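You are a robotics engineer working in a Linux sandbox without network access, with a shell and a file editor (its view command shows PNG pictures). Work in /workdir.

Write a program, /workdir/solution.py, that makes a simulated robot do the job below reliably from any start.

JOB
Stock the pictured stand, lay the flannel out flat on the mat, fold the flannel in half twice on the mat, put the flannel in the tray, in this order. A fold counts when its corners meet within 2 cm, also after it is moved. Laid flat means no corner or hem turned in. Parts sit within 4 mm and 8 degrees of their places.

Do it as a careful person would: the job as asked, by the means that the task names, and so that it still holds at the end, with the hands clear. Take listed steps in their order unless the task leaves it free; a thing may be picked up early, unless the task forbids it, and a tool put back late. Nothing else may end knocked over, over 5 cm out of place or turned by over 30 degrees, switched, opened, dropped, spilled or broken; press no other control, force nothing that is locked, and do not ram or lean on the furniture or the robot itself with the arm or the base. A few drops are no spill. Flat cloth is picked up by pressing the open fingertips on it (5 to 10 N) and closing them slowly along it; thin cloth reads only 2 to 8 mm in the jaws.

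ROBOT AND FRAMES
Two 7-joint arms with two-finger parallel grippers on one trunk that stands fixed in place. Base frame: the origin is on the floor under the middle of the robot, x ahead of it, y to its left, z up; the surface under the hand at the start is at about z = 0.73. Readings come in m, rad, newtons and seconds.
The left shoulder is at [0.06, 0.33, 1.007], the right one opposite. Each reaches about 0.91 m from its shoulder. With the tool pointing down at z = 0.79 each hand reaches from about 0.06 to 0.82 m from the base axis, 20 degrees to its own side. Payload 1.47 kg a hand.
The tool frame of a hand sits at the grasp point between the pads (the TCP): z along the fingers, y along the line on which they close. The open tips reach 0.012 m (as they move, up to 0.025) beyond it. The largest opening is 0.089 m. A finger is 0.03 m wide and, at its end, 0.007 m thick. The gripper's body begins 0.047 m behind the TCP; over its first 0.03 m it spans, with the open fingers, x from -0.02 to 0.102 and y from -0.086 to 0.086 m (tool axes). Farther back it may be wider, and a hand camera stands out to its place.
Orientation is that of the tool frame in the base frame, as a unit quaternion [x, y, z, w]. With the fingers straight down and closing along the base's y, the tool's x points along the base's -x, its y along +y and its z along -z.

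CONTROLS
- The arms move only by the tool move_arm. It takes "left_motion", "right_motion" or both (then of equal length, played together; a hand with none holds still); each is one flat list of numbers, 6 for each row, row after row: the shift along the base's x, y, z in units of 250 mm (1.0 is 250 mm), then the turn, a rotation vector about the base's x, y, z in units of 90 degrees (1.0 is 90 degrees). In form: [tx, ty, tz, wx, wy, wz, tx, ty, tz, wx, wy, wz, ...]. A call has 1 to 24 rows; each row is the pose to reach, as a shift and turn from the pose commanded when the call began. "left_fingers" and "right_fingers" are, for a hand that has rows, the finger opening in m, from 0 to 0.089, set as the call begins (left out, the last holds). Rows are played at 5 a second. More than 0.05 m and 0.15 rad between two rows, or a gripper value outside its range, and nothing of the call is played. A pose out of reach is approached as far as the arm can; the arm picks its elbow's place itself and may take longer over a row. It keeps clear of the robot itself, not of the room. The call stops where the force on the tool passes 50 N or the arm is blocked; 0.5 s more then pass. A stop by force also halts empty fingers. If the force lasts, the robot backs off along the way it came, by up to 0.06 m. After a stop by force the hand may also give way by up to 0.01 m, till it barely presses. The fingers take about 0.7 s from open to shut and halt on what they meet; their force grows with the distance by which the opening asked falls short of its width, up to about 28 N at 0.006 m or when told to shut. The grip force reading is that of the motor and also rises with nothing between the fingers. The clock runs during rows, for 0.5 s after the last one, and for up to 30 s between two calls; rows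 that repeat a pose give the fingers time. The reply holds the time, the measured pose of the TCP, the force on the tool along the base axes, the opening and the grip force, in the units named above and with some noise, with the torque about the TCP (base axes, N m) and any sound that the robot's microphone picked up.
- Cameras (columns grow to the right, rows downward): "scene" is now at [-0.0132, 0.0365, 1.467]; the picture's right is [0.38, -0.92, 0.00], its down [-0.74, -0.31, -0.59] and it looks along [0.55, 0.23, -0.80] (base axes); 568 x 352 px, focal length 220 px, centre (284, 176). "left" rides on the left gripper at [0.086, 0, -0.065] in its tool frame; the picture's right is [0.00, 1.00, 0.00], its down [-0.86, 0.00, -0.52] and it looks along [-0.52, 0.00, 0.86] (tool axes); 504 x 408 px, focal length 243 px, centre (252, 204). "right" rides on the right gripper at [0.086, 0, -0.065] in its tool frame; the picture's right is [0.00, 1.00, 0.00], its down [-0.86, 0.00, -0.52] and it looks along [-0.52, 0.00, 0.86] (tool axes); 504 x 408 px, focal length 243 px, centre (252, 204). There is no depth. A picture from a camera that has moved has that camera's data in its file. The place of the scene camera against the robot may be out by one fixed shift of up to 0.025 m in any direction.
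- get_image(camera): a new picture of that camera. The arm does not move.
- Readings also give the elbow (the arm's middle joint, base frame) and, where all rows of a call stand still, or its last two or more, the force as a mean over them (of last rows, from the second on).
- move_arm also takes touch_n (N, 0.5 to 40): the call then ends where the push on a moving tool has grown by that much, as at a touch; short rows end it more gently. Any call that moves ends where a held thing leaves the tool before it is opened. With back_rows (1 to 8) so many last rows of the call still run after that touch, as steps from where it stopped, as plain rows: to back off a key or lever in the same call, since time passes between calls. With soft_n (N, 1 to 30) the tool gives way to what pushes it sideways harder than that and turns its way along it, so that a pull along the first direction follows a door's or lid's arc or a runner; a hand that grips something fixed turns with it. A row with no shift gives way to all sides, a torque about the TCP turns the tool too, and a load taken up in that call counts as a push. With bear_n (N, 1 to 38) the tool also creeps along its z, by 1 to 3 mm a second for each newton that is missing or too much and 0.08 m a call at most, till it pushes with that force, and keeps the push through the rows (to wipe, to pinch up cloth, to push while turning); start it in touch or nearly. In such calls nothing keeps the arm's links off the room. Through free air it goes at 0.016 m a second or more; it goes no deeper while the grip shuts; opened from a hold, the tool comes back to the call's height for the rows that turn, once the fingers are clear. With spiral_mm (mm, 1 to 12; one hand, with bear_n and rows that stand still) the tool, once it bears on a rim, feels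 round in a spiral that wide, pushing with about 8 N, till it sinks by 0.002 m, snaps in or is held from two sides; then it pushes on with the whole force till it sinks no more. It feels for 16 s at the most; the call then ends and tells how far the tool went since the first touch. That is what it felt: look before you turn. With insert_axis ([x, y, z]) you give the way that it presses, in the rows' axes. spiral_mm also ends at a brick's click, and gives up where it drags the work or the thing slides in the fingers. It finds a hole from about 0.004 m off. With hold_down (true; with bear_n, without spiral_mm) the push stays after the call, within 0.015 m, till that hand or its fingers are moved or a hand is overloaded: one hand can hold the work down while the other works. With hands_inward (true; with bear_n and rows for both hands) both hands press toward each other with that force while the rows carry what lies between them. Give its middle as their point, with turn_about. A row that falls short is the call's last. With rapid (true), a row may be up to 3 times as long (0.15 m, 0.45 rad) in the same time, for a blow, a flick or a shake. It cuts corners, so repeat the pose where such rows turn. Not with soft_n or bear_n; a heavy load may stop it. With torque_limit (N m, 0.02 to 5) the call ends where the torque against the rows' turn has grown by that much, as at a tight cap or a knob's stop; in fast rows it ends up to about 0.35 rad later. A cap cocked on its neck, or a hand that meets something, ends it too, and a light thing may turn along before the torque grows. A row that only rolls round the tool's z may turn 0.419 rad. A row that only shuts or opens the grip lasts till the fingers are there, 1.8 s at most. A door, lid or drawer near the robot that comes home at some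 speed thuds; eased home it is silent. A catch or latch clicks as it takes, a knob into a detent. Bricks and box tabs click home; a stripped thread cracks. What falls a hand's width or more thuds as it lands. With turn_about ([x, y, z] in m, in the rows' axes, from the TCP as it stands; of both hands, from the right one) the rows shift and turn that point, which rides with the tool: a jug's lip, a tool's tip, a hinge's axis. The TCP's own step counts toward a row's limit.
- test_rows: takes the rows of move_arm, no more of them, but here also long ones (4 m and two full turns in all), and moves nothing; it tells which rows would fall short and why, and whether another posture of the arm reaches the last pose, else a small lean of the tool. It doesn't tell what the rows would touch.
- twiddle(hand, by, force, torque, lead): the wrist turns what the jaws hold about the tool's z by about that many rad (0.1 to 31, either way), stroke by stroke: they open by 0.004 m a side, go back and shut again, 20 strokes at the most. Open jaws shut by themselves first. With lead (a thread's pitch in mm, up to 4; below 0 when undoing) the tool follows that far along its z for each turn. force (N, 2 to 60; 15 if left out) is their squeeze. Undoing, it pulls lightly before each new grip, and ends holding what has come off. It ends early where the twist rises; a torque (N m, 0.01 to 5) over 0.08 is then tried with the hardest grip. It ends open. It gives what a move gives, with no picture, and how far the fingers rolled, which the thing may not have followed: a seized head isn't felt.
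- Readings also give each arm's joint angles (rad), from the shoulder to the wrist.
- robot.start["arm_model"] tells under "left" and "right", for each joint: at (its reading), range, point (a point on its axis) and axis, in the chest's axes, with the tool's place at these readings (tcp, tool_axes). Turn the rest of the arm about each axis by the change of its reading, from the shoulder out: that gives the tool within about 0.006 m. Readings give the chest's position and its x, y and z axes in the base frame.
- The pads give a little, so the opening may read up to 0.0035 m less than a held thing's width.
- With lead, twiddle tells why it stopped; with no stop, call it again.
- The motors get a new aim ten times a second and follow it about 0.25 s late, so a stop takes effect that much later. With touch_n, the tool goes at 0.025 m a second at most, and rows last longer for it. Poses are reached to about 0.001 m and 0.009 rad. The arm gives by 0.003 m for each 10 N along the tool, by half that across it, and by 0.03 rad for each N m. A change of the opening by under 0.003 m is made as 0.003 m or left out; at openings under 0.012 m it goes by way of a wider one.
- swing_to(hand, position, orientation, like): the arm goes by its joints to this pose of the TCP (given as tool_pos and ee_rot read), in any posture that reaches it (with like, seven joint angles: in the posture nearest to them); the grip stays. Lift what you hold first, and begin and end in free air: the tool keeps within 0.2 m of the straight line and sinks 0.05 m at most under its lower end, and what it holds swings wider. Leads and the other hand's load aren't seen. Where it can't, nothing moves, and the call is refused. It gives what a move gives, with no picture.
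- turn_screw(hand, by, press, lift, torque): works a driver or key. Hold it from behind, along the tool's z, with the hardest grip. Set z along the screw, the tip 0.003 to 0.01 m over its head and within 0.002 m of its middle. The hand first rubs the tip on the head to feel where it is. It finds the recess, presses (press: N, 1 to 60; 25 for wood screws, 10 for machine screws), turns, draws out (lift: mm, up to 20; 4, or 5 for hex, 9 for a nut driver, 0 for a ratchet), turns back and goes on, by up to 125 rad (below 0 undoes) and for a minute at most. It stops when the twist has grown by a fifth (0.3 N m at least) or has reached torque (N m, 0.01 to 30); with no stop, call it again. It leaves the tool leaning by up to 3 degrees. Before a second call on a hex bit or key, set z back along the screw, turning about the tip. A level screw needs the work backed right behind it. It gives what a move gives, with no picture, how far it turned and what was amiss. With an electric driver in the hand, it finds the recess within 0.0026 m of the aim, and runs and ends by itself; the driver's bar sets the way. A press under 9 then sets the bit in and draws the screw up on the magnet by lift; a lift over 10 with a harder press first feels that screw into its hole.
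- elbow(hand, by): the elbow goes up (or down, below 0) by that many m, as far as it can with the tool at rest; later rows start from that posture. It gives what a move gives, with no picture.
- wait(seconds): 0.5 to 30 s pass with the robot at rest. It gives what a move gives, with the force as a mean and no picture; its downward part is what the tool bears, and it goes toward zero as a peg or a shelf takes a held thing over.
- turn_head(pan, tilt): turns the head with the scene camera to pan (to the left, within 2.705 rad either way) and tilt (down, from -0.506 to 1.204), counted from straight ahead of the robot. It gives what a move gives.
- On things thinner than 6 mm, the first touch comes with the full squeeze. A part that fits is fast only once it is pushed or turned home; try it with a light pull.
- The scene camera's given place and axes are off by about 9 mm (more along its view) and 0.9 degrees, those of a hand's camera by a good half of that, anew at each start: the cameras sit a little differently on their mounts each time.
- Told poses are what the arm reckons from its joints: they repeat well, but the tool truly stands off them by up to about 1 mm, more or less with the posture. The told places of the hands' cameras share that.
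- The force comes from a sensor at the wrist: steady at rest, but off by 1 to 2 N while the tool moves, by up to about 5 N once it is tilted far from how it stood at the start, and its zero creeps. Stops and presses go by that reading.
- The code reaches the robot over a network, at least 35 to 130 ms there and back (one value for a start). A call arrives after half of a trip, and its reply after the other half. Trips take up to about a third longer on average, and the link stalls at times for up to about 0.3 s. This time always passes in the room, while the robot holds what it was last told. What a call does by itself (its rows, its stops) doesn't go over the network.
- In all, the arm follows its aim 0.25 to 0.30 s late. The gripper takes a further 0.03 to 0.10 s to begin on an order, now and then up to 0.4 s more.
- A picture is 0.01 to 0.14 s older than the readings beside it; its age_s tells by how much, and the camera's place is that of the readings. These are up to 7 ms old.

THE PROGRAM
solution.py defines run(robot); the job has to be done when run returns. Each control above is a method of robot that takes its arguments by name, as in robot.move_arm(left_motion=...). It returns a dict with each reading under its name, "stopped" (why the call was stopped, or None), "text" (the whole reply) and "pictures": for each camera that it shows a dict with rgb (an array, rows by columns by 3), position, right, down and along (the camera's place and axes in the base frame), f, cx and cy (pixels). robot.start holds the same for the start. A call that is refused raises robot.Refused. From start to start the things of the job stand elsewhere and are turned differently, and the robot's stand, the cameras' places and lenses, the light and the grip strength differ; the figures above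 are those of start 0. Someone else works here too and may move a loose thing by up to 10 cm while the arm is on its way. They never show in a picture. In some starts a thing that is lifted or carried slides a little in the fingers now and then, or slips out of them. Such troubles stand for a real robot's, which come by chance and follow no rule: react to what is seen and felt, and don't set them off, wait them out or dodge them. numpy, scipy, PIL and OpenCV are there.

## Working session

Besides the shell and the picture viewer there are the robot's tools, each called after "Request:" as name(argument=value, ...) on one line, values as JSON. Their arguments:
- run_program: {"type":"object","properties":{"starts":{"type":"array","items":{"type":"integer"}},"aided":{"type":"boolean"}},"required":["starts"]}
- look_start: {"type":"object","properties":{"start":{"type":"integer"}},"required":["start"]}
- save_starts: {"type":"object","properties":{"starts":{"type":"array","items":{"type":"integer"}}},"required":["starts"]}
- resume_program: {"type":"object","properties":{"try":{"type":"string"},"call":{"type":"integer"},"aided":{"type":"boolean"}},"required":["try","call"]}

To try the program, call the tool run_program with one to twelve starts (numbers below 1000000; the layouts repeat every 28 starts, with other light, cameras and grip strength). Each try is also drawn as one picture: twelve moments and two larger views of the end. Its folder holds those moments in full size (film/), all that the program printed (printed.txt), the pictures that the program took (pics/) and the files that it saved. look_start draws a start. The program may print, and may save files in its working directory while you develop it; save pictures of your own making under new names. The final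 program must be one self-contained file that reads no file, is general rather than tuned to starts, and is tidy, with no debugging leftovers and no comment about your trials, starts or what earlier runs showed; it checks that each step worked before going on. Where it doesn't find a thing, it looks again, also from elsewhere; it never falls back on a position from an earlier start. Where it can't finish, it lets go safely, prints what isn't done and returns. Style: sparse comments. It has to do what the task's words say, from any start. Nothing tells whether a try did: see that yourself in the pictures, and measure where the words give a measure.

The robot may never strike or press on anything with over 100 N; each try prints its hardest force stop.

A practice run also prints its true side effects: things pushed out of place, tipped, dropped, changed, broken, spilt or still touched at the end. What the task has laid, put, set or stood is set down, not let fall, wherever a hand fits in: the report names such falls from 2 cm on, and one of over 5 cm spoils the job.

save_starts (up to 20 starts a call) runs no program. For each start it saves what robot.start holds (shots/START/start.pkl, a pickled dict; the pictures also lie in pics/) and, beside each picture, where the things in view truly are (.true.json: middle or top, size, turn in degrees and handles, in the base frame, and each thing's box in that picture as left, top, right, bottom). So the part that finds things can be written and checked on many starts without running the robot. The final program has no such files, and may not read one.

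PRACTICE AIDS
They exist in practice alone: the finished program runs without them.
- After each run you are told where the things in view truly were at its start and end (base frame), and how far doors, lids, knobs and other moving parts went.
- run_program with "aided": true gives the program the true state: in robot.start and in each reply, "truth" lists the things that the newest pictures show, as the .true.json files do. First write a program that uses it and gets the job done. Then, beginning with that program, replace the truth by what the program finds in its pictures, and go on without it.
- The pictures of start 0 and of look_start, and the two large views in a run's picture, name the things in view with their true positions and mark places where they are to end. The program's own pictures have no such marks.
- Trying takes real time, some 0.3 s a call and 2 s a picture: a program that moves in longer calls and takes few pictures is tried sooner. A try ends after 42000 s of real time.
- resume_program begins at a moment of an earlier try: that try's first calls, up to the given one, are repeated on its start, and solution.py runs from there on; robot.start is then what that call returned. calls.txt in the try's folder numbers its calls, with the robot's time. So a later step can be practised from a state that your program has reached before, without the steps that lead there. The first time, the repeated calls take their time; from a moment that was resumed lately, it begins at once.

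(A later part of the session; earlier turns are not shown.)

View /workdir/view/a.png

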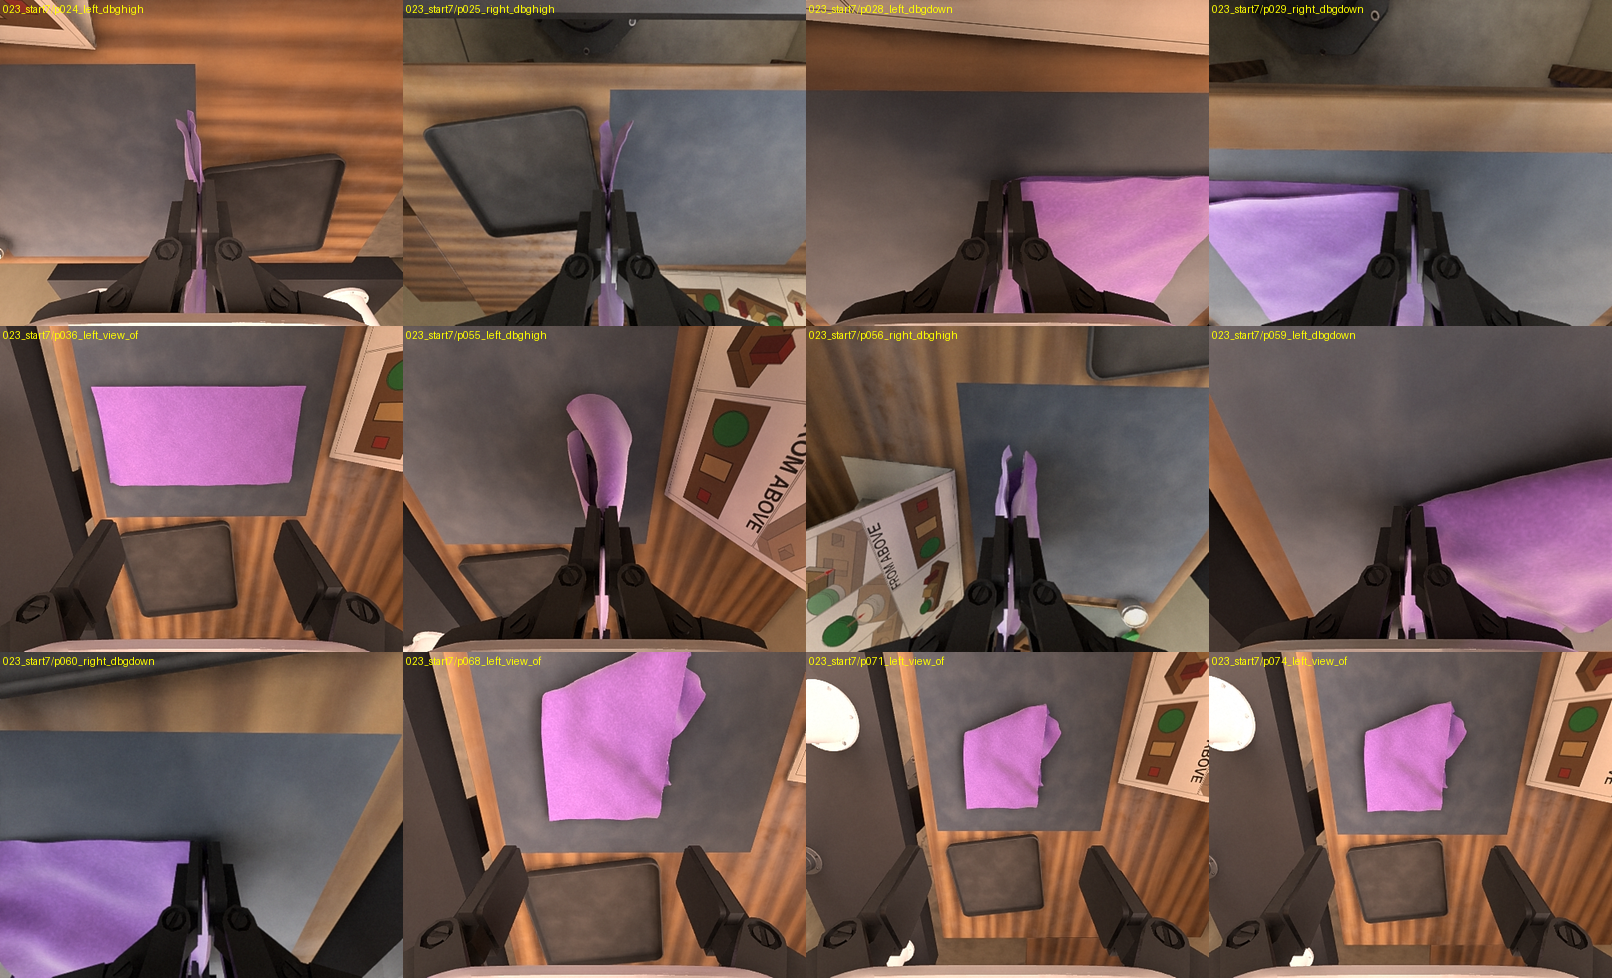

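```bash
cd /workdir; cat src/10_core.py src/28_bench.py
```

```text
"""Stocks the polishing stand, then spreads the flannel, folds it twice and lays it in the tray."""
import contextlib
import copy
import itertools
from collections import namedtuple
from functools import cached_property, lru_cache

import cv2
import numpy as np
from scipy import ndimage
from scipy.optimize import least_squares
from scipy.spatial import cKDTree
from scipy.spatial.transform import Rotation as Rot

PI = np.pi
UP = np.array([0.0, 0.0, 1.0])
TABLE = 0.73
BOARD_TOP = TABLE + 0.01
TRAY_FLOOR = TABLE + 0.004
SIDE = 0.335
OPEN = 0.089
HANDS = ("left", "right")
SHOULDER = {"left": np.array([0.06, 0.33, 1.007]), "right": np.array([0.06, -0.33, 1.007])}
CAMERA_MOUNT = np.array([0.086, 0.0, -0.065])
CAMERA_AXES = np.array([[0, 1, 0], [-0.855, 0, -0.519], [-0.519, 0, 0.855]]).T
POINTING_DOWN = Rot.from_quat([0, 1, 0, 0])


class Trouble(Exception):
    """A step could not be done."""


def vec(*parts):
    return np.hstack(parts).astype(float)


def norm(v):
    return np.linalg.norm(v, axis=-1)


def unit(v):
    return np.asarray(v, float) / max(np.linalg.norm(v), 1e-9)


def heading(angle):
    return np.array([np.cos(angle), np.sin(angle)])


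def angle_of(v):
    return np.arctan2(v[1], v[0])


def left_of(v):
    return np.array([-v[1], v[0]])


def wrap(angle, about=0.0, period=2 * PI):
    return (angle - about + period / 2) % period - period / 2 + about


def turned(yaw):
    return Rot.from_rotvec(yaw * UP)


def rises(values, low, high):
    return np.clip((values - low) / (high - low), 0, 1)


def grid(*axes):
    return np.array(list(itertools.product(*axes)), float)


# ---------------------------------------------------------------- the hands

def tip_reach(gap):
    """How far the fingertips stand beyond the TCP; they swing on an arc."""
    return float(np.interp(gap, [0, 0.02, 0.035, 0.05, 0.07, OPEN], [0.0255, 0.0257, 0.025, 0.0235, 0.019, 0.012]))


def finger_points(gap, side, reach):
    return np.vstack([grid((-0.015, 0, 0.015), side * (gap / 2 + vec(0, 0.007 + 0.45 * back)), [reach - back])
                      for back in np.linspace(0, reach + 0.047, 7)])


@lru_cache(maxsize=None)
def hand_points(gap, shut_to):
    """Points all over a hand whose fingers close from one opening to another."""
    body = grid(np.linspace(-0.02, 0.02, 3), np.linspace(-0.086, 0.086, 9), (-0.047, -0.077))
    camera = grid(np.linspace(0.04, 0.102, 4), np.linspace(-0.03, 0.03, 4), (-0.047, -0.09))
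    wrist = np.array([vec((0.052 if z < 0.2 else 0.06) * heading(a), -z) for a in np.arange(12) * PI / 6 for z in np.arange(0.09, 0.42, 0.04)])
    return np.vstack([body, camera, wrist] + [finger_points(gap, side, tip_reach(shut_to)) for side in (-1, 1)])


class Pose:
    """A tool pose: place, yaw (not wrapped) and lean (the level way in which the fingers point, in rad)."""

    def __init__(self, p, yaw, lean=(0.0, 0.0)):
        self.p, self.yaw, self.lean = np.array(p, float), float(yaw), np.array(lean, float)

    @staticmethod
    def of(p, rot, near_yaw):
        z = rot.apply(UP)
        lean = unit(z[:2]) * np.arctan2(norm(z[:2]), -z[2])
        x = (Pose.tilt(lean).inv() * rot).apply([1, 0, 0])
        return Pose(p, wrap(angle_of(-x), near_yaw), lean)

    @staticmethod
    def tilt(lean):
        return Rot.from_rotvec([lean[1], -lean[0], 0.0])

    @staticmethod
    def by_point(place, yaw, lean=(0.0, 0.0), point=(0.0, 0.0, 0.0255)):
        """The pose that brings a point of the tool (the shut fingertips, if none is named) to a place."""
        pose = Pose(place, yaw, lean)
        return pose.moved(-pose.rot.apply(point))

    @cached_property
    def rot(self):
        return Pose.tilt(self.lean) * turned(self.yaw) * POINTING_DOWN

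    def point(self, local):
        return self.p + self.rot.apply(local)

    def moved(self, shift):
        return Pose(self.p + shift, self.yaw, self.lean)

    def at_height(self, z):
        return Pose(vec(self.p[:2], z), self.yaw, self.lean)

    def backed(self, distance):
        return Pose(self.point(-distance * UP), self.yaw, self.lean)

    def toward(self, other, share):
        return Pose(self.p + share * (other.p - self.p), self.yaw + share * (other.yaw - self.yaw),
                    self.lean + share * (other.lean - self.lean))


def azimuth(hand, p):
    return angle_of(np.asarray(p)[:2] - SHOULDER[hand][:2])


def wrist_slack(hand, pose):
    """How far the last joint is from its end stop, in rad; the stop is where the camera faces the shoulder."""
    turn = pose.yaw - azimuth(hand, pose.point([0, 0, -0.25]))
    return min(-0.09 - turn, turn + 6.19)


def reach_slack(hand, pose):
    """How much farther the arm could stretch, in m."""
    axis = pose.rot.apply(UP)
    flange = pose.p - 0.247 * axis - SHOULDER[hand]
    across = flange - axis * (flange @ axis)
    return 0.64 - norm(flange - 0.076 * unit(across))


def within_reach(hand, pose):
    return wrist_slack(hand, pose) > 0.3 and reach_slack(hand, pose) > 0.005


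def other_hand(hand):
    return HANDS[hand == "left"]


def apart(first, second):
    """The room between the two hands at these poses."""
    a, b = (pose.point(hand_points(0.05, 0)) for pose in (first, second))
    return cKDTree(a).query(b)[0].min()


def viewpoint(target, height, yaw, slant=0.0):
    """The pose whose camera is height above the target and sees it clear of the fingers, slant off the plumb line."""
    ahead = heading(yaw)
    eye = vec(np.asarray(target)[:2] - ahead * height * np.tan(slant), TABLE + height)
    return Pose.by_point(eye, yaw, ahead * (slant - 0.3), CAMERA_MOUNT)


class Rig:
    """The robot, with the poses last commanded and the corrections of the hand cameras' mounts."""

    def __init__(self, robot):
        self.robot, self.now, self.sounds = robot, robot.start, ""
        self.aim = {hand: self.pose(hand) for hand in HANDS}
        self.mount = {hand: np.zeros(6) for hand in HANDS}

    def pose(self, hand):
        p, wrist = np.array(self.now[hand + "_tool_pos"]), self.now[hand + "_joint angles"][6]
        near_yaw = azimuth(hand, p) - PI + (wrist if hand == "left" else -wrist)
        return Pose.of(p, Rot.from_quat(self.now[hand + "_ee_rot"]), near_yaw)

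    def force(self, hand):
        return np.array(self.now.get(hand + "_mean force", self.now[hand + "_wrist_force"]))

    def gap(self, hand):
        return self.now[hand + "_finger_gap"]

    def bumped(self):
        return "leant on" in self.now["text"] or "was blocked" in self.now["text"]

    def rows(self, hand, poses):
        start = self.aim[hand]
        back = start.rot.inv()
        return [float(x) for q in poses for x in vec((q.p - start.p) / 0.25, (q.rot * back).as_rotvec() / (PI / 2))]

    def play(self, tracks, fingers=None, **options):
        """Plays a pose a row for each hand. Returns whether all rows ran to their end."""
        count = len(next(iter(tracks.values())))
        for first in range(0, count, 24):
            part = {hand: track[first:first + 24] for hand, track in tracks.items()}
            call = {hand + "_motion": self.rows(hand, poses) for hand, poses in part.items()}
            if fingers is not None and first == 0:
                call.update({hand + "_fingers": float(np.clip(fingers, 0, OPEN)) for hand in part})
            self.now = self.robot.move_arm(**call, **options)
            self.sounds += "".join(text for text in self.now["text"].splitlines() if text.startswith("heard"))
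            whole = not self.now["stopped"] and "out of reach" not in self.now["text"]
            for hand, poses in part.items():
                rested = len(poses) > 1 and poses[-1] is poses[-2] and norm(self.force(hand)) < 2.5
                self.aim[hand] = poses[-1] if whole and not options and not rested else self.pose(hand)
            if not whole:
                return False
        return True

    def tracks(self, routes, step, rest):
        """Cuts routes (waypoints for each hand, None to stay) into rows of at most step metres."""
        tracks = {hand: [self.aim[hand]] for hand in routes}
        for goals in zip(*routes.values()):
            legs = [(track[-1], goal or track[-1]) for track, goal in zip(tracks.values(), goals)]
            size = max(max(norm(b.p - a.p) / step, np.hypot(b.yaw - a.yaw, norm(b.lean - a.lean)) / 0.13) for a, b in legs)
            count = max(1, int(np.ceil(size)))
            for track, (a, b) in zip(tracks.values(), legs):
                track += [a.toward(b, (k + 1) / count) for k in range(count)]
        return {hand: track[1:] + track[-1:] * rest for hand, track in tracks.items()}

    def move(self, routes, step=0.04, fingers=None, rest=0, **options):
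        return self.play(self.tracks(routes, step, rest), fingers, **options)

    def go(self, hand, *route, **options):
        return self.move({hand: route}, **options)

    def stay(self, hands, rows=1, fingers=None, **options):
        hands = [hands] if isinstance(hands, str) else hands
        return self.play({hand: [self.aim[hand]] * rows for hand in hands}, fingers, **options)

    def settle(self, hand, pose, step=0.02):
        """Goes to a pose and works off what the arm misses it by."""
        for _ in range(3):
            if not self.go(hand, pose, step=step, rest=2):
                return False
            there = self.pose(hand)
            if norm(there.p - pose.p) < 0.0004 and (there.rot * pose.rot.inv()).magnitude() < 0.005:
                break
        return True

    def can_play(self, routes):
        """Asks the robot whether the arms could follow these routes."""
        tracks = self.tracks(routes, 0.2, 0)
        count = len(next(iter(tracks.values())))
        picks = np.unique(np.linspace(0, count - 1, min(count, 24)).round().astype(int))
        reply = self.robot.test_rows(**{hand + "_motion": self.rows(hand, [track[k] for k in picks])
                                        for hand, track in tracks.items()})
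        return "every row is in reach" in reply["text"]

    def swing(self, hand, pose):
        """Goes to a pose in free air by the joints, ending with the elbow up."""
        sign, bearing = (-1 if hand == "left" else 1), azimuth(hand, pose.p)
        like = [sign * bearing, 0.0, 0.0, 1.8, 0.0, 1.3, -sign * (pose.yaw - bearing + PI)]
        try:
            self.now = self.robot.swing_to(hand=hand, position=pose.p.tolist(), orientation=pose.rot.as_quat().tolist(),
                                           like=[float(angle) for angle in like])
        except self.robot.Refused:
            return False
        self.aim[hand] = pose
        return self.stay(hand, 2)

    def look(self, hand):
        picture = self.robot.get_image(camera=hand)["pictures"][hand]
        return View(picture, self.mount[hand], self.gap(hand))


# ---------------------------------------------------------------- the work bench

class Bench:
    """What is known to stand on the table, and moves that keep clear of it."""

    def __init__(self, rig):
        self.rig, self.things, self.bumps = rig, {}, 0
        self.wall, self.lowest = np.inf, TABLE

    def __getitem__(self, shape):
        return self.things[shape]

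    def note(self, thing):
        self.things[thing.shape] = thing
        return thing

    def room(self, points, skip=(), floor=TABLE + 0.001):
        """How far points keep from all things but those skipped, beyond the berth that each needs."""
        rooms = [thing.distance(points).min() - shape.berth for shape, thing in self.things.items() if shape not in skip and shape is not MAT]
        sill = 0.055 * (points[:, 2] > TABLE + 0.3)
        return min(rooms + [points[:, 2].min() - floor, self.wall - (points[:, 1] + sill).max()])

    def hand_room(self, pose, gap=OPEN, shut_to=None, **options):
        return self.room(pose.point(hand_points(round(gap, 3), round(gap if shut_to is None else shut_to, 3))), **options)

    def support(self, place):
        return BOARD_TOP if self[BOARD].inset(place)[0] > 0 else TRAY_FLOOR if self[TRAY].inset(place)[0] > 0 else TABLE

    def route(self, hand, goal, load=None):
        """The lowest clear way up, over and down to a goal; load is a held thing in the tool's frame."""
        start, gap, skip = self.rig.aim[hand], self.rig.gap(hand), [load.shape] if load else []
        points = np.vstack([hand_points(round(gap, 2), 0)] + ([load.hull()] if load else []))
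        middle, other = start.toward(goal, 0.5), self.rig.aim[other_hand(hand)]
        inner = Pose(vec(0.38, np.clip(middle.p[1], -0.1, 0.55), 0), middle.yaw)
        aside = [Pose(pose.p + 0.14 * unit((pose.p - other.p) * [1, 1, 0]), pose.yaw) for pose in (start, goal)]
        berth = min(0.04, apart(start, other), apart(goal, other)) - 0.008
        for via in ([], [inner], aside):
            for z in np.arange(max(TABLE + 0.04, self.lowest), TABLE + 0.3, 0.01):
                way = [pose.at_height(max(z, pose.p[2])) for pose in [start] + via + [goal]]
                steps = [a.toward(b, share) for a, b in zip(way, way[1:]) for share in np.linspace(0, 1, 9)]
                if all(self.room(pose.point(points), skip) > (0.006 if load else 0.015) for pose in steps):
                    if all(apart(pose, other) > berth for pose in steps):
                        return way + [goal]
                    break
        return [start.at_height(max(start.p[2], TABLE + 0.2)), goal.at_height(max(goal.p[2], TABLE + 0.2)), goal]

    def travel(self, hand, goal, load=None, fingers=None):
        """Takes a hand to a goal; where the arm's posture is in the way, it swings into a new one up in the air."""
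        rig, route = self.rig, self.route(hand, goal, load)
        if not rig.can_play({hand: route}):
            here = rig.aim[hand]
            above = [pose.at_height(max(pose.p[2], TABLE + 0.18)) for pose in (here, goal)]
            inner = Pose(vec(0.4, np.clip(goal.p[1], -0.1, 0.55), TABLE + 0.2), goal.yaw)
            rig.go(hand, above[0])
            if not rig.swing(hand, inner) or not rig.can_play({hand: self.route(hand, goal, load)}):
                return False
            route = self.route(hand, goal, load)
        arrived = rig.go(hand, *route, step=0.03 if load else 0.045, fingers=fingers, rest=2)
        if not arrived and rig.bumped():
            self.back_off(hand)
        return arrived

    def back_off(self, hand):
        """Frees an arm that has met something: toward the open middle of the table and upright."""
        self.bumps += 1
        here = self.rig.pose(hand)
        away = vec(0.05 * unit(vec(0.42, 0.25) - here.p[:2]), 0.01)
        self.rig.go(hand, Pose(here.p + away, here.yaw, here.lean / 2), step=0.01, rest=2)
        if self.bumps > 4:
            raise Trouble("an arm keeps meeting something")

    def park(self, hand):
        pose = Pose((0.36, 0.52, TABLE + 0.22), -1.8) if hand == "left" else Pose((0.33, -0.17, TABLE + 0.22), -1.6)
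        if norm(self.rig.aim[hand].p - pose.p) > 0.02:
            self.travel(hand, pose)

    def view_of(self, hand, target, height, yaw, slant):
        """A picture of a spot, from the wanted side or the nearest one that is free and in reach."""
        for turn, more in sorted(grid(np.arange(-3, 3.1, 0.3), (0, 0.2, 0.4)), key=lambda pair: abs(pair[0]) + 2 * pair[1]):
            pose = viewpoint(target, height, yaw + turn, slant + more)
            if within_reach(hand, pose) and self.hand_room(pose) > 0.015 and self.travel(hand, pose, fingers=OPEN):
                break
        return self.rig.look(hand)

    def find(self, search, views, hand, place):
        """Notes what a search of the pictures finds; while that is doubtful, the hand looks again from other sides."""
        for attempt in range(4):
            thing = search(views)
            if thing.score > 0.35:
                return self.note(thing)
            views = views + [self.view_of(hand, place + 0.07 * heading(2 * attempt + k), 0.4, -0.5 - attempt - k, 0.2) for k in (0, 1.5)]
        raise Trouble(f"the {thing.shape.name} was not found")

    def survey(self):
        """Looks round with both hands, calibrates their cameras and finds everything."""
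        rig, pictures = self.rig, {hand: [] for hand in HANDS}
        tours = {"left": [((0.56, 0.56), -0.3, 0.25), ((0.36, 0.58), -0.3, 0.1), ((0.46, 0.6), -1.6, 0.15),
                          ((0.39, 0.58), -3.0, 0.2), ((0.46, 0.6), -4.4, 0.3)],
                 "right": [((0.58, 0.14), 0.15, 0.5), ((0.42, -0.04), -0.3, 0.2), ((0.42, -0.1), -1.6, 0.1),
                           ((0.36, -0.05), -3.0, 0.2), ((0.44, 0.16), -4.4, 0.45)]}
        rig.move({hand: [rig.aim[hand].at_height(max(rig.aim[hand].p[2], TABLE + 0.28))] for hand in HANDS}, fingers=OPEN)
        for stops in zip(*tours.values()):
            rig.move({hand: [viewpoint(target, 0.37, yaw, slant)] for hand, (target, yaw, slant) in zip(tours, stops)}, rest=2)
            for hand in HANDS:
                pictures[hand].append(rig.look(hand).picture)
        rig.move({"left": [Pose((0.4, 0.56, 1.0), -3.0)], "right": [Pose((0.3, -0.22, 1.0), -3.0)]})
        views = {}
        for hand, middle in (("left", (0.45, 0.5)), ("right", (0.45, 0.0))):
            rig.mount[hand] = calibrate(pictures[hand], middle)
            views[hand] = [View(picture, rig.mount[hand]) for picture in pictures[hand]]
        both = views["left"] + views["right"]
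        self.find(find_leaflet, both, "left", vec(0.55, 0.2))
        for shape, seen, hand, place, yaws in ((BOARD, views["left"], "left", vec(0.45, 0.55), np.arange(-0.5, 0.5, 0.03)),
                                               (MAT, both, "left", vec(0.47, 0.2), np.arange(-0.1, 0.11, 0.02)),
                                               (TRAY, views["right"], "right", vec(0.45, -0.08), np.arange(0, PI / 2, 0.04))):
            self.find(lambda seen: find_level(shape, seen, place, yaws), seen, hand, place)
        self.wall = find_wall(views["left"], self[BOARD])
        self.note(find_stand(views["left"], self[BOARD].p + [0.04, 0, 0], 0.66))
        for shape in PARTS:
            self.note(find_part(shape, views["left"], self[BOARD].p, 0.62))
```

```bash
cd /workdir; cat src/40_outline.py src/45_room.py src/90_main.py; cat dev/devtools.py dev/lab.py dev/exp_l4.py dev/exp_c2.py dev/build.sh
```

```text
# ---------------------------------------------------------------- seeing the flannel

Tip = namedtuple("Tip", "p index angle ways")


def purple(view):
    """Above 0 where a pixel has the flannel's colour."""
    _, red, green = view.tones.transpose(2, 0, 1)
    return np.minimum(red - green - 0.4, 3 * np.minimum(-green - 0.1, red + 0.03))


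def crossing(first, second):
    """Where the lines through two runs of points cross."""
    normals = [np.linalg.svd(points - points.mean(0))[2][1] for points in (first, second)]
    return np.linalg.lstsq(normals, [normal @ points.mean(0) for normal, points in zip(normals, (first, second))], rcond=None)[0]


class Outline:
    """The flannel's outline on the table as one picture shows it, counter-clockwise."""
    STEP = 0.002

    def __init__(self, view, middle, size, height):
        self.view, self.plan = view, Plan(middle, size, 0.0012, TABLE + height)
        image, seen = self.plan.draw(view, purple(view))
        labels, count = ndimage.label(ndimage.binary_opening((image > 0) & seen, iterations=1))
        sizes = np.bincount(labels.ravel(), minlength=2)[1:]
        self.mask = ndimage.binary_fill_holes(labels == np.argmax(sizes) + 1)
        self.area, self.tips = self.mask.sum() * self.plan.cell ** 2, []
        self.found = self.whole = self.area > 0.0008
        if self.found:
            self.trace(cv2.distanceTransform(np.pad(seen[1:-1, 1:-1], 1).astype(np.uint8), cv2.DIST_L2, 3) * self.plan.cell)

    def trace(self, margin):
        pixels = max(cv2.findContours(self.mask.astype(np.uint8), cv2.RETR_EXTERNAL, cv2.CHAIN_APPROX_NONE)[0], key=len)[:, 0]
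        points = ndimage.gaussian_filter1d(self.plan.place(pixels), 1.0, axis=0, mode="wrap")
        points = points if cv2.contourArea(points.astype(np.float32), True) > 0 else points[::-1]
        run = vec(0, np.cumsum(norm(np.roll(points, -1, 0) - points)))
        self.points = np.column_stack([np.interp(np.arange(0, run[-1], self.STEP), run, vec(column, column[0])) for column in points.T])
        self.inside = self.plan.places[self.mask][::7]
        self.middle = self.inside.mean(0)
        open_view = sample(margin, self.plan.pixel(self.points)[None])[0] > 0.005
        self.whole = open_view.all()
        ahead, behind = (np.roll(self.points, -k, 0) - self.points for k in (14, -14))
        angles = (angle_of(behind.T) - angle_of(ahead.T)) % (2 * PI)
        sharpest = (angles == ndimage.minimum_filter1d(angles, 15, mode="wrap")) & ndimage.minimum_filter1d(open_view, 15, mode="wrap")
        self.tips = [self.tip_at(index, angles[index]) for index in np.flatnonzero(sharpest & (angles < 2.5))]

    def tip_at(self, index, angle):
        legs = {side: self.points[(index + side * np.arange(3, 18)) % len(self.points)] for side in (1, -1)}
        p, sharp = self.points[index], crossing(*legs.values())
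        p = sharp if norm(sharp - p) < 0.005 else p
        return Tip(p, index, angle, {side: unit(leg[6:].mean(0) - p) for side, leg in legs.items()})

    def covers(self, place):
        return sample(self.mask.astype(np.uint8), self.plan.pixel(place)[None, None])[0, 0] > 0

    @cached_property
    def box(self):
        """The corners of the smallest rectangle round the outline: near left, near right, far right, far left."""
        corners = cv2.boxPoints(cv2.minAreaRect(self.points.astype(np.float32))).astype(float)
        corners = corners[np.argsort(angle_of((corners - self.middle).T))]
        return np.roll(corners, -np.argmax([unit(corners[k] - corners[(k + 1) % 4]) @ heading(1.4) for k in range(4)]), 0)

    @cached_property
    def corners(self):
        return np.array([self.tip_at(np.argmin(norm(self.points - corner)), PI / 2).p for corner in self.box])

    @property
    def size(self):
        """The width and the length of that rectangle, as the robot faces it."""
        return norm(self.box[1:3] - self.box[:2])

    def unevenness(self):
        """By how much the outline falls short of the flat flannel's, in m."""
        sides, diagonals = norm(np.roll(self.corners, -1, 0) - self.corners), norm(self.corners[:2] - self.corners[2:])
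        return max(SIDE - sides.min(), 1.414 * SIDE - diagonals.mean(), SIDE - self.area / SIDE)

    def is_rectangle(self, width, length):
        return np.abs(self.size - [width, length]).max() < 0.024 and self.area > 0.86 * self.size.prod()

    def nearest(self, place, toward):
        """Where the line from a place toward another crosses the outline."""
        way = unit(toward - place)
        return place + way * ((self.points[np.argmin(norm(self.points - place))] - place) @ way)

    def outermost(self, place, way):
        """The point of the outline near a place that sticks out most along a way."""
        offsets = self.points - place
        return self.points[np.argmax(offsets @ way - 8 * norm(offsets) ** 2)]

    def unmoved(self, views):
        """Whether new pictures show each side of the outline where it was."""
        ahead = np.roll(self.points, -4, 0) - np.roll(self.points, 4, 0)
        inward = 0.008 * left_of(ahead.T).T / norm(ahead)[:, None]
        seen, agrees = np.zeros((2, len(ahead)), bool)
        for view in views:
            inner, outer = (view.project(np.insert(self.points + side * inward, 2, self.plan.z, 1)) for side in (1, -1))
            shown = view.shows(inner) & view.shows(outer)
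            seen |= shown
            agrees |= shown & (sample(purple(view), inner[None])[0] > 0) & (sample(purple(view), outer[None])[0] < 0)
        sides = [seen & (inward @ unit(a - b) > 0.006) for a, b in zip(self.box, np.roll(self.box, 1, 0))]
        dbg("unmoved", [(side.sum(), agrees[side].sum()) for side in sides])
        return all(agrees[side].mean() > 0.4 for side in sides if side.sum() > 20)

    def tip_near(self, place, into):
        """The nearest tip from which the cloth lies the way into; None if there is none."""
        tips = [tip for tip in self.tips if norm(tip.p - place) < 0.03 and tip.angle < 2.2 and unit(tip.ways[1] + tip.ways[-1]) @ unit(into) > 0.6]
        return min(tips, key=lambda tip: norm(tip.p - place)).p if tips else None

    def hems(self):
        """Pairs of tips that may be the two ends of a hem, the likeliest first, each with a cost."""
        found, count, spread = [], len(self.points), rises(self.area / SIDE ** 2, 0.35, 0.7)
        for a, b in itertools.permutations(self.tips, 2):
            length = norm(b.p - a.p)
            if (b.index - a.index) % count < 0.55 * count and 0.1 < length < SIDE + 0.02:
                outside = np.mean((self.inside - a.p) @ left_of(unit(b.p - a.p)) < -0.004)
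                blunt = sum(2 * rises(tip.angle, 1.7, 2.5) + 0.8 * abs(tip.angle - 0.6 - spread) for tip in (a, b))
                found.append((blunt + 14 * outside + abs(SIDE - length) * (4 + 14 * spread) + 25 * max(0, 0.16 - length), a, b))
        return sorted(found, key=lambda hem: hem[0])


# ---------------------------------------------------------------- making room on the mat

def footprint(thing):
    return thing.point(grid(np.linspace(-1, 1, 9), np.linspace(-1, 1, 9), [0]) * thing.shape.size / 2)


def shifted(thing, shift, turn):
    return Thing(thing.shape, thing.p + vec(shift, 0), turned(turn) * thing.rot)


def tray_heading(tray):
    """The one of the tray's two ways along which the wrists can lay the flannel in."""
    return wrap(tray.yaw, -0.25, PI / 2)


class Clearer:
    """Slides the tray and the leaflet off the mat, by less than would put them out of place."""
    MOST_SHIFT = 0.042

    def __init__(self, bench):
        self.bench, self.rig = bench, bench.rig

    def find_tray(self):
        bench, place = self.bench, self.bench[TRAY].p
        for attempt in range(4):
            views = [bench.view_of("right", place, 0.33 + 0.03 * attempt, yaw - attempt, 0.15) for yaw in (-1.6, -0.5)[:1 + (attempt > 0)]]
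            tray = find_level(TRAY, views, place, np.arange(0, PI / 2, 0.04))
            dbg("tray", tray.score, against_truth(tray))
            if tray.score > 0.4 and norm(tray.p - place) < 0.04:
                return bench.note(tray)
            place = tray.p if tray.score > 0.3 else place
        return bench[TRAY]

    def find_leaflet(self):
        bench, front = self.bench, self.bench[LEAFLET].point([-0.12, 0, 0])[:2]
        bench.park("right")
        leaflet = find_leaflet([bench.view_of("left", front + [0, y], 0.34, -PI / 2, 0.1) for y in (-0.08, 0.08)])
        dbg("leaflet", leaflet.score, against_truth(leaflet), leaflet.p, leaflet.yaw)
        return bench.note(leaflet)

    def tray_goal(self, tray):
        """Where the tray is least in the way and well turned; None if it is good enough where it is."""
        def cost(place):
            hull = footprint(place)
            crowding = max(0, self.bench[MAT].inset(hull).max()) + max(0, 0.01 - self.bench[LEAFLET].distance(hull).min())
            return crowding + 0.2 * max(0, abs(tray_heading(place) + 0.25) - 0.4)

        goals = [(shifted(tray, (0, -shift), turn), 0.1 * shift + 0.01 * abs(turn))
                 for shift, turn in grid(np.linspace(0, self.MOST_SHIFT, 5), np.linspace(-0.4, 0.4, 17))]
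        goal = min(goals, key=lambda option: cost(option[0]) + option[1])[0]
        return goal if cost(goal) < cost(tray) - 0.012 else None

    def slide_tray(self, tray, goal):
        """Takes the tray by its rim and slides it."""
        rig, bench, options = self.rig, self.bench, []
        for side, flip in grid(np.arange(4) * PI / 2, (-PI / 2, PI / 2)):
            rim = vec(heading(side) * (TRAY.size[0] / 2 - 0.003), -0.001)
            yaw = wrap(tray.yaw + side + flip, azimuth("right", tray.point(rim)) - PI)
            poses = [Pose.by_point(place.point(rim), yaw + wrap(place.yaw - tray.yaw)) for place in (tray, goal)]
            if all(within_reach("right", pose) and bench.hand_room(pose, 0.04, 0, skip=[TRAY]) > 0 for pose in poses):
                options.append((heading(tray.yaw + side) @ [0.3, 1] + 0.1 * abs(yaw - rig.aim["right"].yaw), poses))
        if not options:
            return
        start, end = min(options, key=lambda option: option[0])[1]
        if not bench.travel("right", start.moved(0.04 * UP), fingers=0.035):
            return
        seen = fit(tray, [rig.look("right")], (6, 4, 3, 2), LEVEL)
        dbg("tray again", seen.score, seen.p - tray.p, "goal", goal.p - tray.p, goal.yaw - tray.yaw)
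        if seen.score > 0.3 and norm(seen.p - tray.p) < 0.008 and rig.go("right", start, step=0.005, rest=1, touch_n=6):
            rig.stay("right", 2, fingers=0.014)
            rig.stay("right", 2, fingers=0)
            dbg("tray grip", rig.gap("right"), rig.force("right"))
            if rig.gap("right") > 0.001:
                rig.go("right", end, step=0.004, rest=2, touch_n=15)
            dbg("tray slid", rig.gap("right"), rig.force("right"), rig.pose("right").p - end.p)
            rig.stay("right", 3, fingers=0.03)
        rig.go("right", rig.pose("right").moved(0.05 * UP), step=0.02, rest=1)

    def pusher(self, hand, start, end):
        """Poses before and after a push on the leaflet's front in which only the fingertips touch it."""
        bench, way = self.bench, heading(self.bench[LEAFLET].yaw)
        body = hand_points(0.0, 0.0)[hand_points(0.0, 0.0)[:, 2] < -0.03]
        for lean, turn in sorted(grid((0.2, 0.35, 0.5), np.arange(-1.6, 1.7, 0.4)), key=lambda pair: pair[0] + 0.2 * abs(pair[1])):
            yaw = wrap(angle_of(way) + turn, azimuth(hand, start) - PI)
            tips = vec(way, 0) * (0.015 * abs(np.cos(turn)) + 0.007 * abs(np.sin(turn)))
            before, touching, after = (Pose.by_point(place - tips, yaw, lean * way) for place in (start - vec(0.02 * way, 0), start, end))
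            if within_reach(hand, before) and within_reach(hand, after) and bench.room(touching.point(body)) > 0:
                return before, after
        return None

    def push_leaflet(self):
        """Pushes the leaflet back and square with the fingertips of both hands, low on its front."""
        rig, bench = self.rig, self.bench
        if bench[MAT].inset(footprint(bench[LEAFLET])).max() < 0.003:
            return
        leaflet = self.find_leaflet()
        turn = np.clip(-leaflet.yaw, -0.3, 0.3)
        goal = shifted(leaflet, 0.039 * heading(leaflet.yaw + turn / 2), turn)
        pushes = {hand: self.pusher(hand, *(place.point([-0.0855, side, -0.1025]) for place in (leaflet, goal)))
                  for hand, side in zip(HANDS, (0.13, -0.13))}
        dbg("pushes", [push and (push[0].p, push[0].yaw, push[0].lean) for push in pushes.values()])
        if all(pushes.values()) and all(bench.travel(hand, pushes[hand][0], fingers=0) for hand in HANDS):
            rig.move({hand: [pushes[hand][1]] for hand in HANDS}, step=0.004, rest=1, touch_n=18)
            dbg("pushed", rig.now["stopped"], rig.force("left"), rig.force("right"))
            rig.move({hand: [rig.aim[hand].moved([-0.03, 0, 0.08])] for hand in HANDS}, step=0.02)
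            self.find_leaflet()

    def run(self):
        self.bench.park("left")
        for _ in range(2):
            tray = self.find_tray()
            goal = self.tray_goal(tray)
            if goal is None:
                break
            self.slide_tray(tray, goal)
            after = self.find_tray()
            if norm(after.p - tray.p) > 0.004 or abs(wrap(after.yaw - tray.yaw, 0, PI / 2)) > 0.05:
                break
        self.push_leaflet()


# ---------------------------------------------------------------- the job

def run(robot):
    bench = Bench(Rig(robot))
    try:
        bench.survey()
    except Exception as trouble:
        print(f"Neither the stand nor the flannel is done: {trouble}.")
        return
    for worker, undone in ((Stocker(bench), "The stand is not fully stocked"), (Folder(bench), "The flannel is not folded and in the tray")):
        try:
            worker.run()
        except Exception as trouble:
            print(f"{undone}: {trouble}.")
            dbg(__import__("traceback").format_exc()[-900:])
            bench.bumps = 0
            with contextlib.suppress(Trouble, robot.Refused):
                worker.let_go()
    with contextlib.suppress(Trouble, robot.Refused):
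        for hand in HANDS:
            bench.park(hand)
# ---- development only
import builtins, os, pickle, time
np.set_printoptions(precision=4, suppress=True, linewidth=200)
START = int(os.getcwd().split('start')[-1].split('_')[0]) if 'start' in os.getcwd() else 0
_log = open('log.txt', 'w') if 'runs' in os.getcwd() else None
def print(*a):
    builtins.print(*a, file=_log, flush=True)
TRUTH = {}
class Spy:
    """Logs calls and saves pictures."""
    STD = ('tool_pos', 'ee_rot', 'wrist_force', 'moment', 'finger_gap', 'finger_force', 'joint angles', 'elbow:', 'mean force', 'joints allow', 'chest', 'head pan', 'stops so far')
    def __init__(s, robot):
        s.r = robot; s.start = robot.start; s.Refused = robot.Refused; s.n = 0; s.last = robot.start; s.calls = open('trace.txt', 'w')
        TRUTH.update({t['name']: t for t in robot.start.get('truth', [])})
    def __getattr__(s, name):
        def call(**k):
            import sys
            f = sys._getframe(1); chain = []
            while f and len(chain) < 6:
                if f.f_code.co_name not in ('play', 'move', 'go', 'stay', 'look', '<module>', '<dictcomp>', '<listcomp>'): chain.append(f.f_code.co_name)
                if f.f_code.co_name == 'run': break
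                f = f.f_back
            r = getattr(s.r, name)(**k); s.n += 1
            TRUTH.update({t['name']: t for t in r.get('truth', [])})
            extra = [l for l in r['text'].split('\n') if not l.startswith('t:') and not any(x in l[:32] for x in s.STD) and l != 'taken']
            if name == 'get_image':
                p = r['pictures'][k['camera']]
                pickle.dump({**p, 'truth': {t['name']: t for t in r.get('truth', [])}, 'state': {a: b for a, b in s.last.items() if a not in ('pictures', 'truth', 'text')}, 'by': chain}, open('p%03d_%s_%s.pkl' % (s.n, k['camera'], chain[0]), 'wb'))
                line = k['camera']
            elif 't' in r:
                s.last = r
                line = 't=%.1f ' % r['t'] + str({a: b for a, b in k.items() if 'motion' not in a})
                for h in HANDS:
                    if h + '_motion' in k or k.get('hand') == h:
                        line += ' | %s %s F%s g%s/%s J%s' % (h[0], r[h + '_tool_pos'], r.get(h + '_mean force', r[h + '_wrist_force']), r[h + '_finger_gap'], r[h + '_finger_force'], np.round(r[h + '_joint angles'], 1).tolist())
            else: line = ''
            s.calls.write('%d %s %s %s %s\n' % (s.n, '<'.join(chain[:3]), name, line, extra or '')); s.calls.flush()
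            if name != 'test_rows' and any(('out of reach' in l or 'passed its limit' in l or 'blocked' in l) for l in extra): print('!!', s.n, chain[:2], str(extra)[:200])
            return r
        return call

NAMES = {'stand': 'polishing stand', 'tin': 'wax tin', 'lid': 'wax tin lid', 'block': 'buffing block', 'rouge': 'rouge bar', 'board': 'polishing board'}
def against_truth(t):
    T = TRUTH.get(NAMES.get(t.shape.name, t.shape.name))
    if not T: return ''
    return '[%s t%.1f/%d%s]' % (((t.p - T.get('centre', T.get('top'))) * 1000).round(1), np.degrees(t.tilt), T.get('tilt', 0),
                                '' if t.shape.form == 'disc' else ' y%.1f' % wrap(np.degrees(t.yaw) - T['yaw'], 0, 90))
def errors(bench):
    return '\n'.join('%s %.2f %s' % (s.name, t.score, against_truth(t)) for s, t in bench.things.items())
def cloth_truth():
    t = TRUTH.get('flannel')
    if not t: return ''
    return 'open %s top %s own %s' % (t['lies_open'], t['top_z'], ' '.join('%d,%d,%d' % tuple(np.round((np.array(c) - [0, 0, .73]) * 1000)) for c in t['own_corners']))
dbg = print
def dbg_look(folder, tag):
    if not TRUTH: return
    def call():
        for h in (sorted(folder.holding) or HANDS): folder.rig.look(h)
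    call.__code__ = call.__code__.replace(co_name='dbg' + tag)
    call()
    print(tag, cloth_truth(), [folder.rig.pose(h).point([0, 0, .0255]) for h in sorted(folder.holding)], [folder.rig.gap(h) for h in sorted(folder.holding)])
def corner_truth(p):
    t = TRUTH.get('flannel')
    if not t: return ''
    c = np.array(t['own_corners']); k = np.argmin(norm(c[:, :2] - p))
    return 'c%d%s' % (k, np.round((c[k] - vec(p, TABLE)) * 1000).astype(int).tolist())

import re, glob
RUN = int(os.path.basename(os.getcwd())[:3])
def lab(robot, source):
    rig = Rig(Spy(robot)); bench = Bench(rig)
    t = open('/workdir/runs/%s/log.txt' % source).read()
    for h, x in zip(HANDS, re.findall(r"array\((\[[^]]*\])\)", t[t.index('wall'):].split('\n')[0])): rig.mount[h] = np.array(eval(x))
    T = {}
    for f in sorted(glob.glob('/workdir/runs/%s/p*.pkl' % source)): T.update(pickle.load(open(f, 'rb'))['truth'])
    def th(shape, t, dy=0): return Thing(shape, np.array(t.get('centre', t.get('top')), float), turned(np.radians(t['yaw'] + dy)))
    bench.note(th(MAT, T['mat'], 90)); bench.note(th(TRAY, T['tray'])); bench.note(th(LEAFLET, T['leaflet'], 90))
    bench.note(th(BOARD, T['polishing board'], 90)); bench.note(th(STAND, T['polishing stand']))
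    bench.wall = bench[MAT].p[1] + 0.6
    print('wall', 0.6, rig.mount)
    return rig, bench
def corners(): return np.array(TRUTH['flannel']['own_corners'])
def snap(rig, tag, hands=HANDS):
    def call():
        for h in hands: rig.look(h)
    call.__code__ = call.__code__.replace(co_name='dbg' + tag)
    call()
    out = []
    for h in hands:
        q = rig.pose(h); tips = q.point([0, 0, tip_reach(rig.gap(h))])
        out.append('%s %s F%.1f Mx%.2f g%.1f' % (h[0], np.round((tips - TABLE * UP) * 1000, 1), rig.force(h)[2], q.rot.inv().apply(rig.now[h + '_moment'])[0], rig.gap(h) * 1000))
    print('%-7s' % tag, 't%.0f' % rig.now['t'], ' | '.join(out), cloth_truth()[10:])
def shift(rig, v, hands=HANDS, **o):
    return rig.move({h: [rig.aim[h].moved(np.asarray(v, float))] for h in hands}, **o)

def run(robot):
    global MOST_STEPS
    rig, bench = lab(robot, '019_start7'); f = Folder(bench); f.place = vec(.43, .3)
    Clearer.run = lambda self: None
    f.spread = lambda outline: None
    MOST_STEPS = 4
    try:
        f.run()
    except Exception:
        import traceback; print(traceback.format_exc()[-700:])
    f.shake_out(f.look(.3, .007), f.spot(SIDE, SIDE)); f.look()

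def probe(rig, bench):
    """Free-air reach tests."""
    bench.park('right')
    rig.go('left', Pose((.35, .33, .87), -PI / 2), rest=2)
    for y in (.2, .27, .33, .39, .45):
        print('left', y, [[int(rig.can_play({'left': [Pose.by_point((x, y, .74), -PI / 2, (lean, 0))]})) for x in (.2, .22, .24, .26, .28)] for lean in (-.3, -.15, 0, .1)])
    rig.move({'left': [Pose((.58, .1, .9), -PI)], 'right': [Pose((.28, .05, .9), 0.0)]}, rest=2)
    for y in (.2, .27, .31, .35, .39, .42):
        f = Hands(bench)
        r, c = f.routes({'left': [Stop(vec(.58, y), .11, -PI)], 'right': [Stop(vec(.27, y), .11, 0.0)]}, vec(0, 1))
        ok = rig.move(r, step=.02, rest=2, touch_n=6)
        print('cross', y, c, ok, r['right'][0].lean, rig.pose('right').p - r['right'][0].p, rig.now['left_elbow'], rig.now['right_elbow'], rig.force('right'))
        rig.robot.get_image(camera='scene')

def run(robot):
    rig = Rig(Spy(robot)); bench = Bench(rig)
    try:
        bench.survey()
        print(errors(bench), '\nwall', bench.wall - bench[MAT].p[1], rig.mount)
        if START == 20:
            return probe(rig, bench)
        if START // 28 % 2:
            Stocker(bench).run()
        Folder(bench).run()
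        print('DONE', rig.now['t'])
    except Exception:
        import traceback; print(traceback.format_exc()[-400:])
#!/bin/bash
# build.sh -> final program (dbg lines stripped);  build.sh exp.py -> dev program
cd /workdir
if [ -z "$1" ]; then cat src/*.py | grep -vE '^\s*dbg(_look)?\(' > solution.py; else cat src/*.py dev/devtools.py "$@" > solution.py; fi
python3 -c "import ast;ast.parse(open('solution.py').read())"
```

```bash
cd /workdir; cat runs/023_start7/log.txt | cut -c1-260 | head -60; grep -n "def folding" -A75 dev/src_v2/50_cloth.py | cut -c1-220
```

```text
wall 0.6 {'left': array([ 0.0007,  0.0063, -0.0017,  0.0035,  0.0019, -0.0011]), 'right': array([-0.0024, -0.0012,  0.0015, -0.0044,  0.0077, -0.0088])}
outline 1.027 uneven 4.5 [0.3418 0.3458] open 0.98 top 0.743 own 601,132,1 266,139,2 267,469,11 595,461,13
outline 1.027 uneven 4.6 [0.3431 0.3443] open 0.98 top 0.743 own 601,132,1 266,139,2 267,469,11 595,461,13
STEP lay the flannel out flat -> 1 t=219
plan [np.float64(0.9), np.float64(0.03)] [0.4359 0.2331] [0. 1.] [(array([0.6019, 0.2985]), np.float64(-3.16)), (array([0.2624, 0.3036]), np.float64(-0.02))]
unmoved [(np.int64(166), np.int64(154)), (np.int64(160), np.int64(159)), (np.int64(162), np.int64(85)), (np.int64(157), np.int64(157))]
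  shut [0.0027, 0.0027]
pinch True ['left', 'right'] [0.0027, 0.0027]
high open 0.09 top 0.935 own 606,83,40 274,72,43 274,104,41 595,99,45 [array([0.592 , 0.0689, 0.9191]), array([0.2801, 0.0691, 0.9192])] [0.0027, 0.0027]
down open 0.49 top 0.755 own 607,148,1 272,152,4 266,150,1 587,166,1 [array([0.5925, 0.2987, 0.7391]), array([0.2792, 0.2988, 0.7389])] [0.0027, 0.0027]
outline 0.522 uneven 169.7 [0.1716 0.348 ] open 0.53 top 0.744 own 607,148,1 272,152,4 266,150,1 587,166,1
STEP fold the flannel once -> 2 t=270
plan [np.float64(0.01)] [0.4045 0.2207] [-1. -0.] [(array([0.436 , 0.3147]), np.float64(-1.57)), (array([0.436 , 0.1431]), np.float64(-4.71))]
unmoved [(np.int64(82), np.int64(82)), (np.int64(167), np.int64(165)), (np.int64(82), np.int64(82)), (np.int64(171), np.int64(171))]
  shut [0.0027, 0.0027]
pinch True ['left', 'right'] [0.0027, 0.0027]
high open 0.12 top 0.935 own 581,142,38 558,150,39 549,179,1 557,323,1 [array([0.5684, 0.2942, 0.9176]), array([0.568 , 0.147 , 0.9183])] [0.0027, 0.0027]
down open 0.29 top 0.778 own 490,140,2 483,159,10 465,185,2 526,307,1 [array([0.3409, 0.2934, 0.7397]), array([0.3407, 0.1468, 0.7405])] [0.0027, 0.0027]
outline 0.320 uneven 227.7 [0.2196 0.2112] open 0.32 top 0.778 own 490,138,1 485,158,9 465,184,2 526,307,1
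STEP fold the flannel again -> 0 t=324
outline 0.328 uneven 225.2 [0.2215 0.2151] open 0.32 top 0.778 own 490,138,1 485,158,9 465,184,2 526,307,1
STEP lay the flannel out flat -> 0 t=326
Traceback (most recent call last):
  File "solution.py", line 2123, in run
    f.run()
    ~~~~~^^
  File "solution.py", line 1995, in run
    raise Trouble("it could not " + steps[done][4])
<run_path>.Trouble: it could not lay the flannel out flat

outline 0.321 uneven 227.4 [0.2244 0.2111] open 0.32 top 0.778 own 490,138,1 485,158,9 465,184,2 526,307,1
  shut [0.0021]
pinch True ['left'] [0.0021]
outline 0.246 uneven 257.5 [0.1537 0.2425] open 0.24 top 0.793 own 443,306,49 557,306,1 557,346,12 505,384,9
346:    def folding(pair, targets, way, drag):
347-        """The stops of a fold: the hem is lifted, drags the cloth back by drag and is carried over to the targets."""
348-        stops = {}
349-        for hand, pinch in pair.items():
350-            start, top, bite = pinch.held, 0.075 + 2.5 * pinch.bite.top, pinch.bite
351-            end = targets[hand] + (start - pinch.corner) - way * ((start - pinch.corner) @ way + bite.depth - 0.004)
352-            path = [(start + 0.005 * way, 0.025), (start - 0.15 * drag * way, 0.05), (start - 0.86 * drag * way, 0.06 if drag else 0.05),
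353-                    (start + (0.07 - drag) * way, top), (end - 0.08 * way, top),
354-                    (end - 0.03 * way, 0.045), (end - 0.008 * way, 0.022), (end, bite.top + 0.007), (end + (bite.depth + 0.016) * way, bite.top + 0.006)]
355-            stops[hand] = [Stop(place, height, pinch.yaw) for place, height in (path if drag else path[:1] + path[3:])]
356-        return stops
357-
358-    def fold(self, corners, targets, bite, drags):
359-        """Carries two corners over onto two others. Returns whether it got that far."""
360-        way = unit(sum(targets[hand] - corners[hand] for hand in HANDS))
361-        along = {hand: unit(corners[other_hand(hand)] - corners[hand]) for hand in HANDS}
362-        options = {hand: [Pinch.across(hand, corners[hand], along[hand], left_of(along[hand]) * np.sign(left_of(along[hand]) @ way), bite, flip, overlap)
363-                          for flip, overlap in grid((0, PI), (OVERLAP, 0.025, 0.04))] for hand in HANDS}
364-        best = (np.inf, None, 0)
365-        for drag in drags:
366-            ends = {hand: targets[hand] - drag * way for hand in HANDS}
367-            cost, pair = self.best_pair(options, lambda pair: self.folding(pair, ends, way, drag), way, best[0] - 2 * drag)
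368-            best = (cost + 2 * drag, pair, drag) if pair else best
369-        _, pair, drag = best
370-        print("fold plan", best[0], drag, pair and [(p.corner, round(p.yaw, 2), p.cost) for p in pair.values()])
371-        if pair is None or not self.take_both(pair):
372-            return False
373-        pair, ends = dict(self.holding), {hand: targets[hand] - drag * way for hand in HANDS}
374-        if not self.carry({hand: stops[:-4] for hand, stops in self.folding(pair, ends, way, drag).items()}, way, 0.025, rest=2):
375-            return False
376-        seen = {hand: Outline(self.rig.look(hand), ends[hand], 0.2, bite.top).tip_near(ends[hand], along[hand] - way, 0.05) for hand in HANDS}
377-        shifts = {hand: seen[hand] - ends[hand] for hand in HANDS if seen[hand] is not None} or {"left": np.zeros(2)}
378-        print("targets", shifts, [corner_truth(p) for p in seen.values() if p is not None])
379-        ends = {hand: ends[hand] + shifts.get(hand, np.mean(list(shifts.values()), 0)) for hand in HANDS}
380-        excess = ((pair["right"].corner - pair["left"].corner) - (ends["right"] - ends["left"])) @ along["left"]
381-        ends = {hand: ends[hand] - along[hand] * excess / 2 for hand in HANDS}
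382-        if not self.carry({hand: stops[-4:-1] for hand, stops in self.folding(pair, ends, way, drag).items()}, way, 0.015, rest=2):
383-            return False
384-        debug_look(self, "over")
385-        self.release(way, bite.top + 0.006, bite.depth + 0.016)
386-        self.place = (ends["left"] + ends["right"]) / 2 - way * SIDE / 4
387-        return True
388-
389-    def drags(self, ends, way):
390-        """By how much the cloth may be dragged back before a fold, so that it ends on the free part of the mat."""
391-        def room(drag):
392-            points = np.array([vec(place - way * (drag + SIDE / 2), TABLE + 0.01) for place in np.linspace(*ends, 9)])
393-            return min(self.bench[MAT].inset(points).min(), self.bench[TRAY].distance(points).min() - 0.005)
394-
395-        return [drag for drag in (0, 0.04, 0.07, 0.1, 0.13, 0.15, 0.17) if drag == 0 or room(drag) > 0.005]
396-
397-    def first_fold(self, outline):
398-        near_left, near_right, far_right, far_left = outline.corners
399-        drags = self.drags((near_left, far_left), unit(near_left - near_right))
400-        return self.fold({"left": far_right, "right": near_right}, {"left": far_left, "right": near_left}, SINGLE, drags)
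401-
402-    def second_fold(self, outline):
403-        near_left, near_right, far_right, far_left = outline.box
404-        drags = self.drags((far_left, far_right), unit(far_left - near_left))
405-        return self.fold({"left": near_left, "right": near_right}, {"left": far_left, "right": far_right}, DOUBLE, drags)
406-
407-    # ---- into the tray
408-
409-    def stowing(self, pair, tray):
410-        """The stops that lift the packet by its crease, carry it over and trail it into the tray."""
411-        across, middle = pair["left"].held - pair["right"].held, (pair["left"].held + pair["right"].held) / 2
412-        facing, goal, length = angle_of(across) - PI / 2, tray_heading(tray), SIDE / 2 - PACKET.depth
413-        lift = [(0.005, 0.03), (0.03, 0.08), (0.075, 0.14), (0.085, 0.195)]
414-        lay = [(0.08, 0.195), (0.083, length + 0.014), (0.066, length - 0.004), (0.025, 0.004 + 0.68 * length),
415-               (-0.025, 0.004 + 0.33 * length), (0.083 - length, 0.026), (0.079 - length, 0.016)]
416-        path = [(middle + ahead * heading(facing), up, facing) for ahead, up in lift] + [(tray.p[:2] + ahead * heading(goal), up, goal) for ahead, up in lay]
417-        return {hand: [Stop(abreast(place, turn, norm(across))[hand], up, pair[hand].yaw + turn - facing) for place, up, turn in path] for hand in HANDS}
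418-
419-    def stow(self, outline):
420-        near_left, near_right, _, far_left = outline.box
421-        tray, way, along = Clearer(self.bench).find_tray(), unit(far_left - near_left), unit(near_right - near_left)
```

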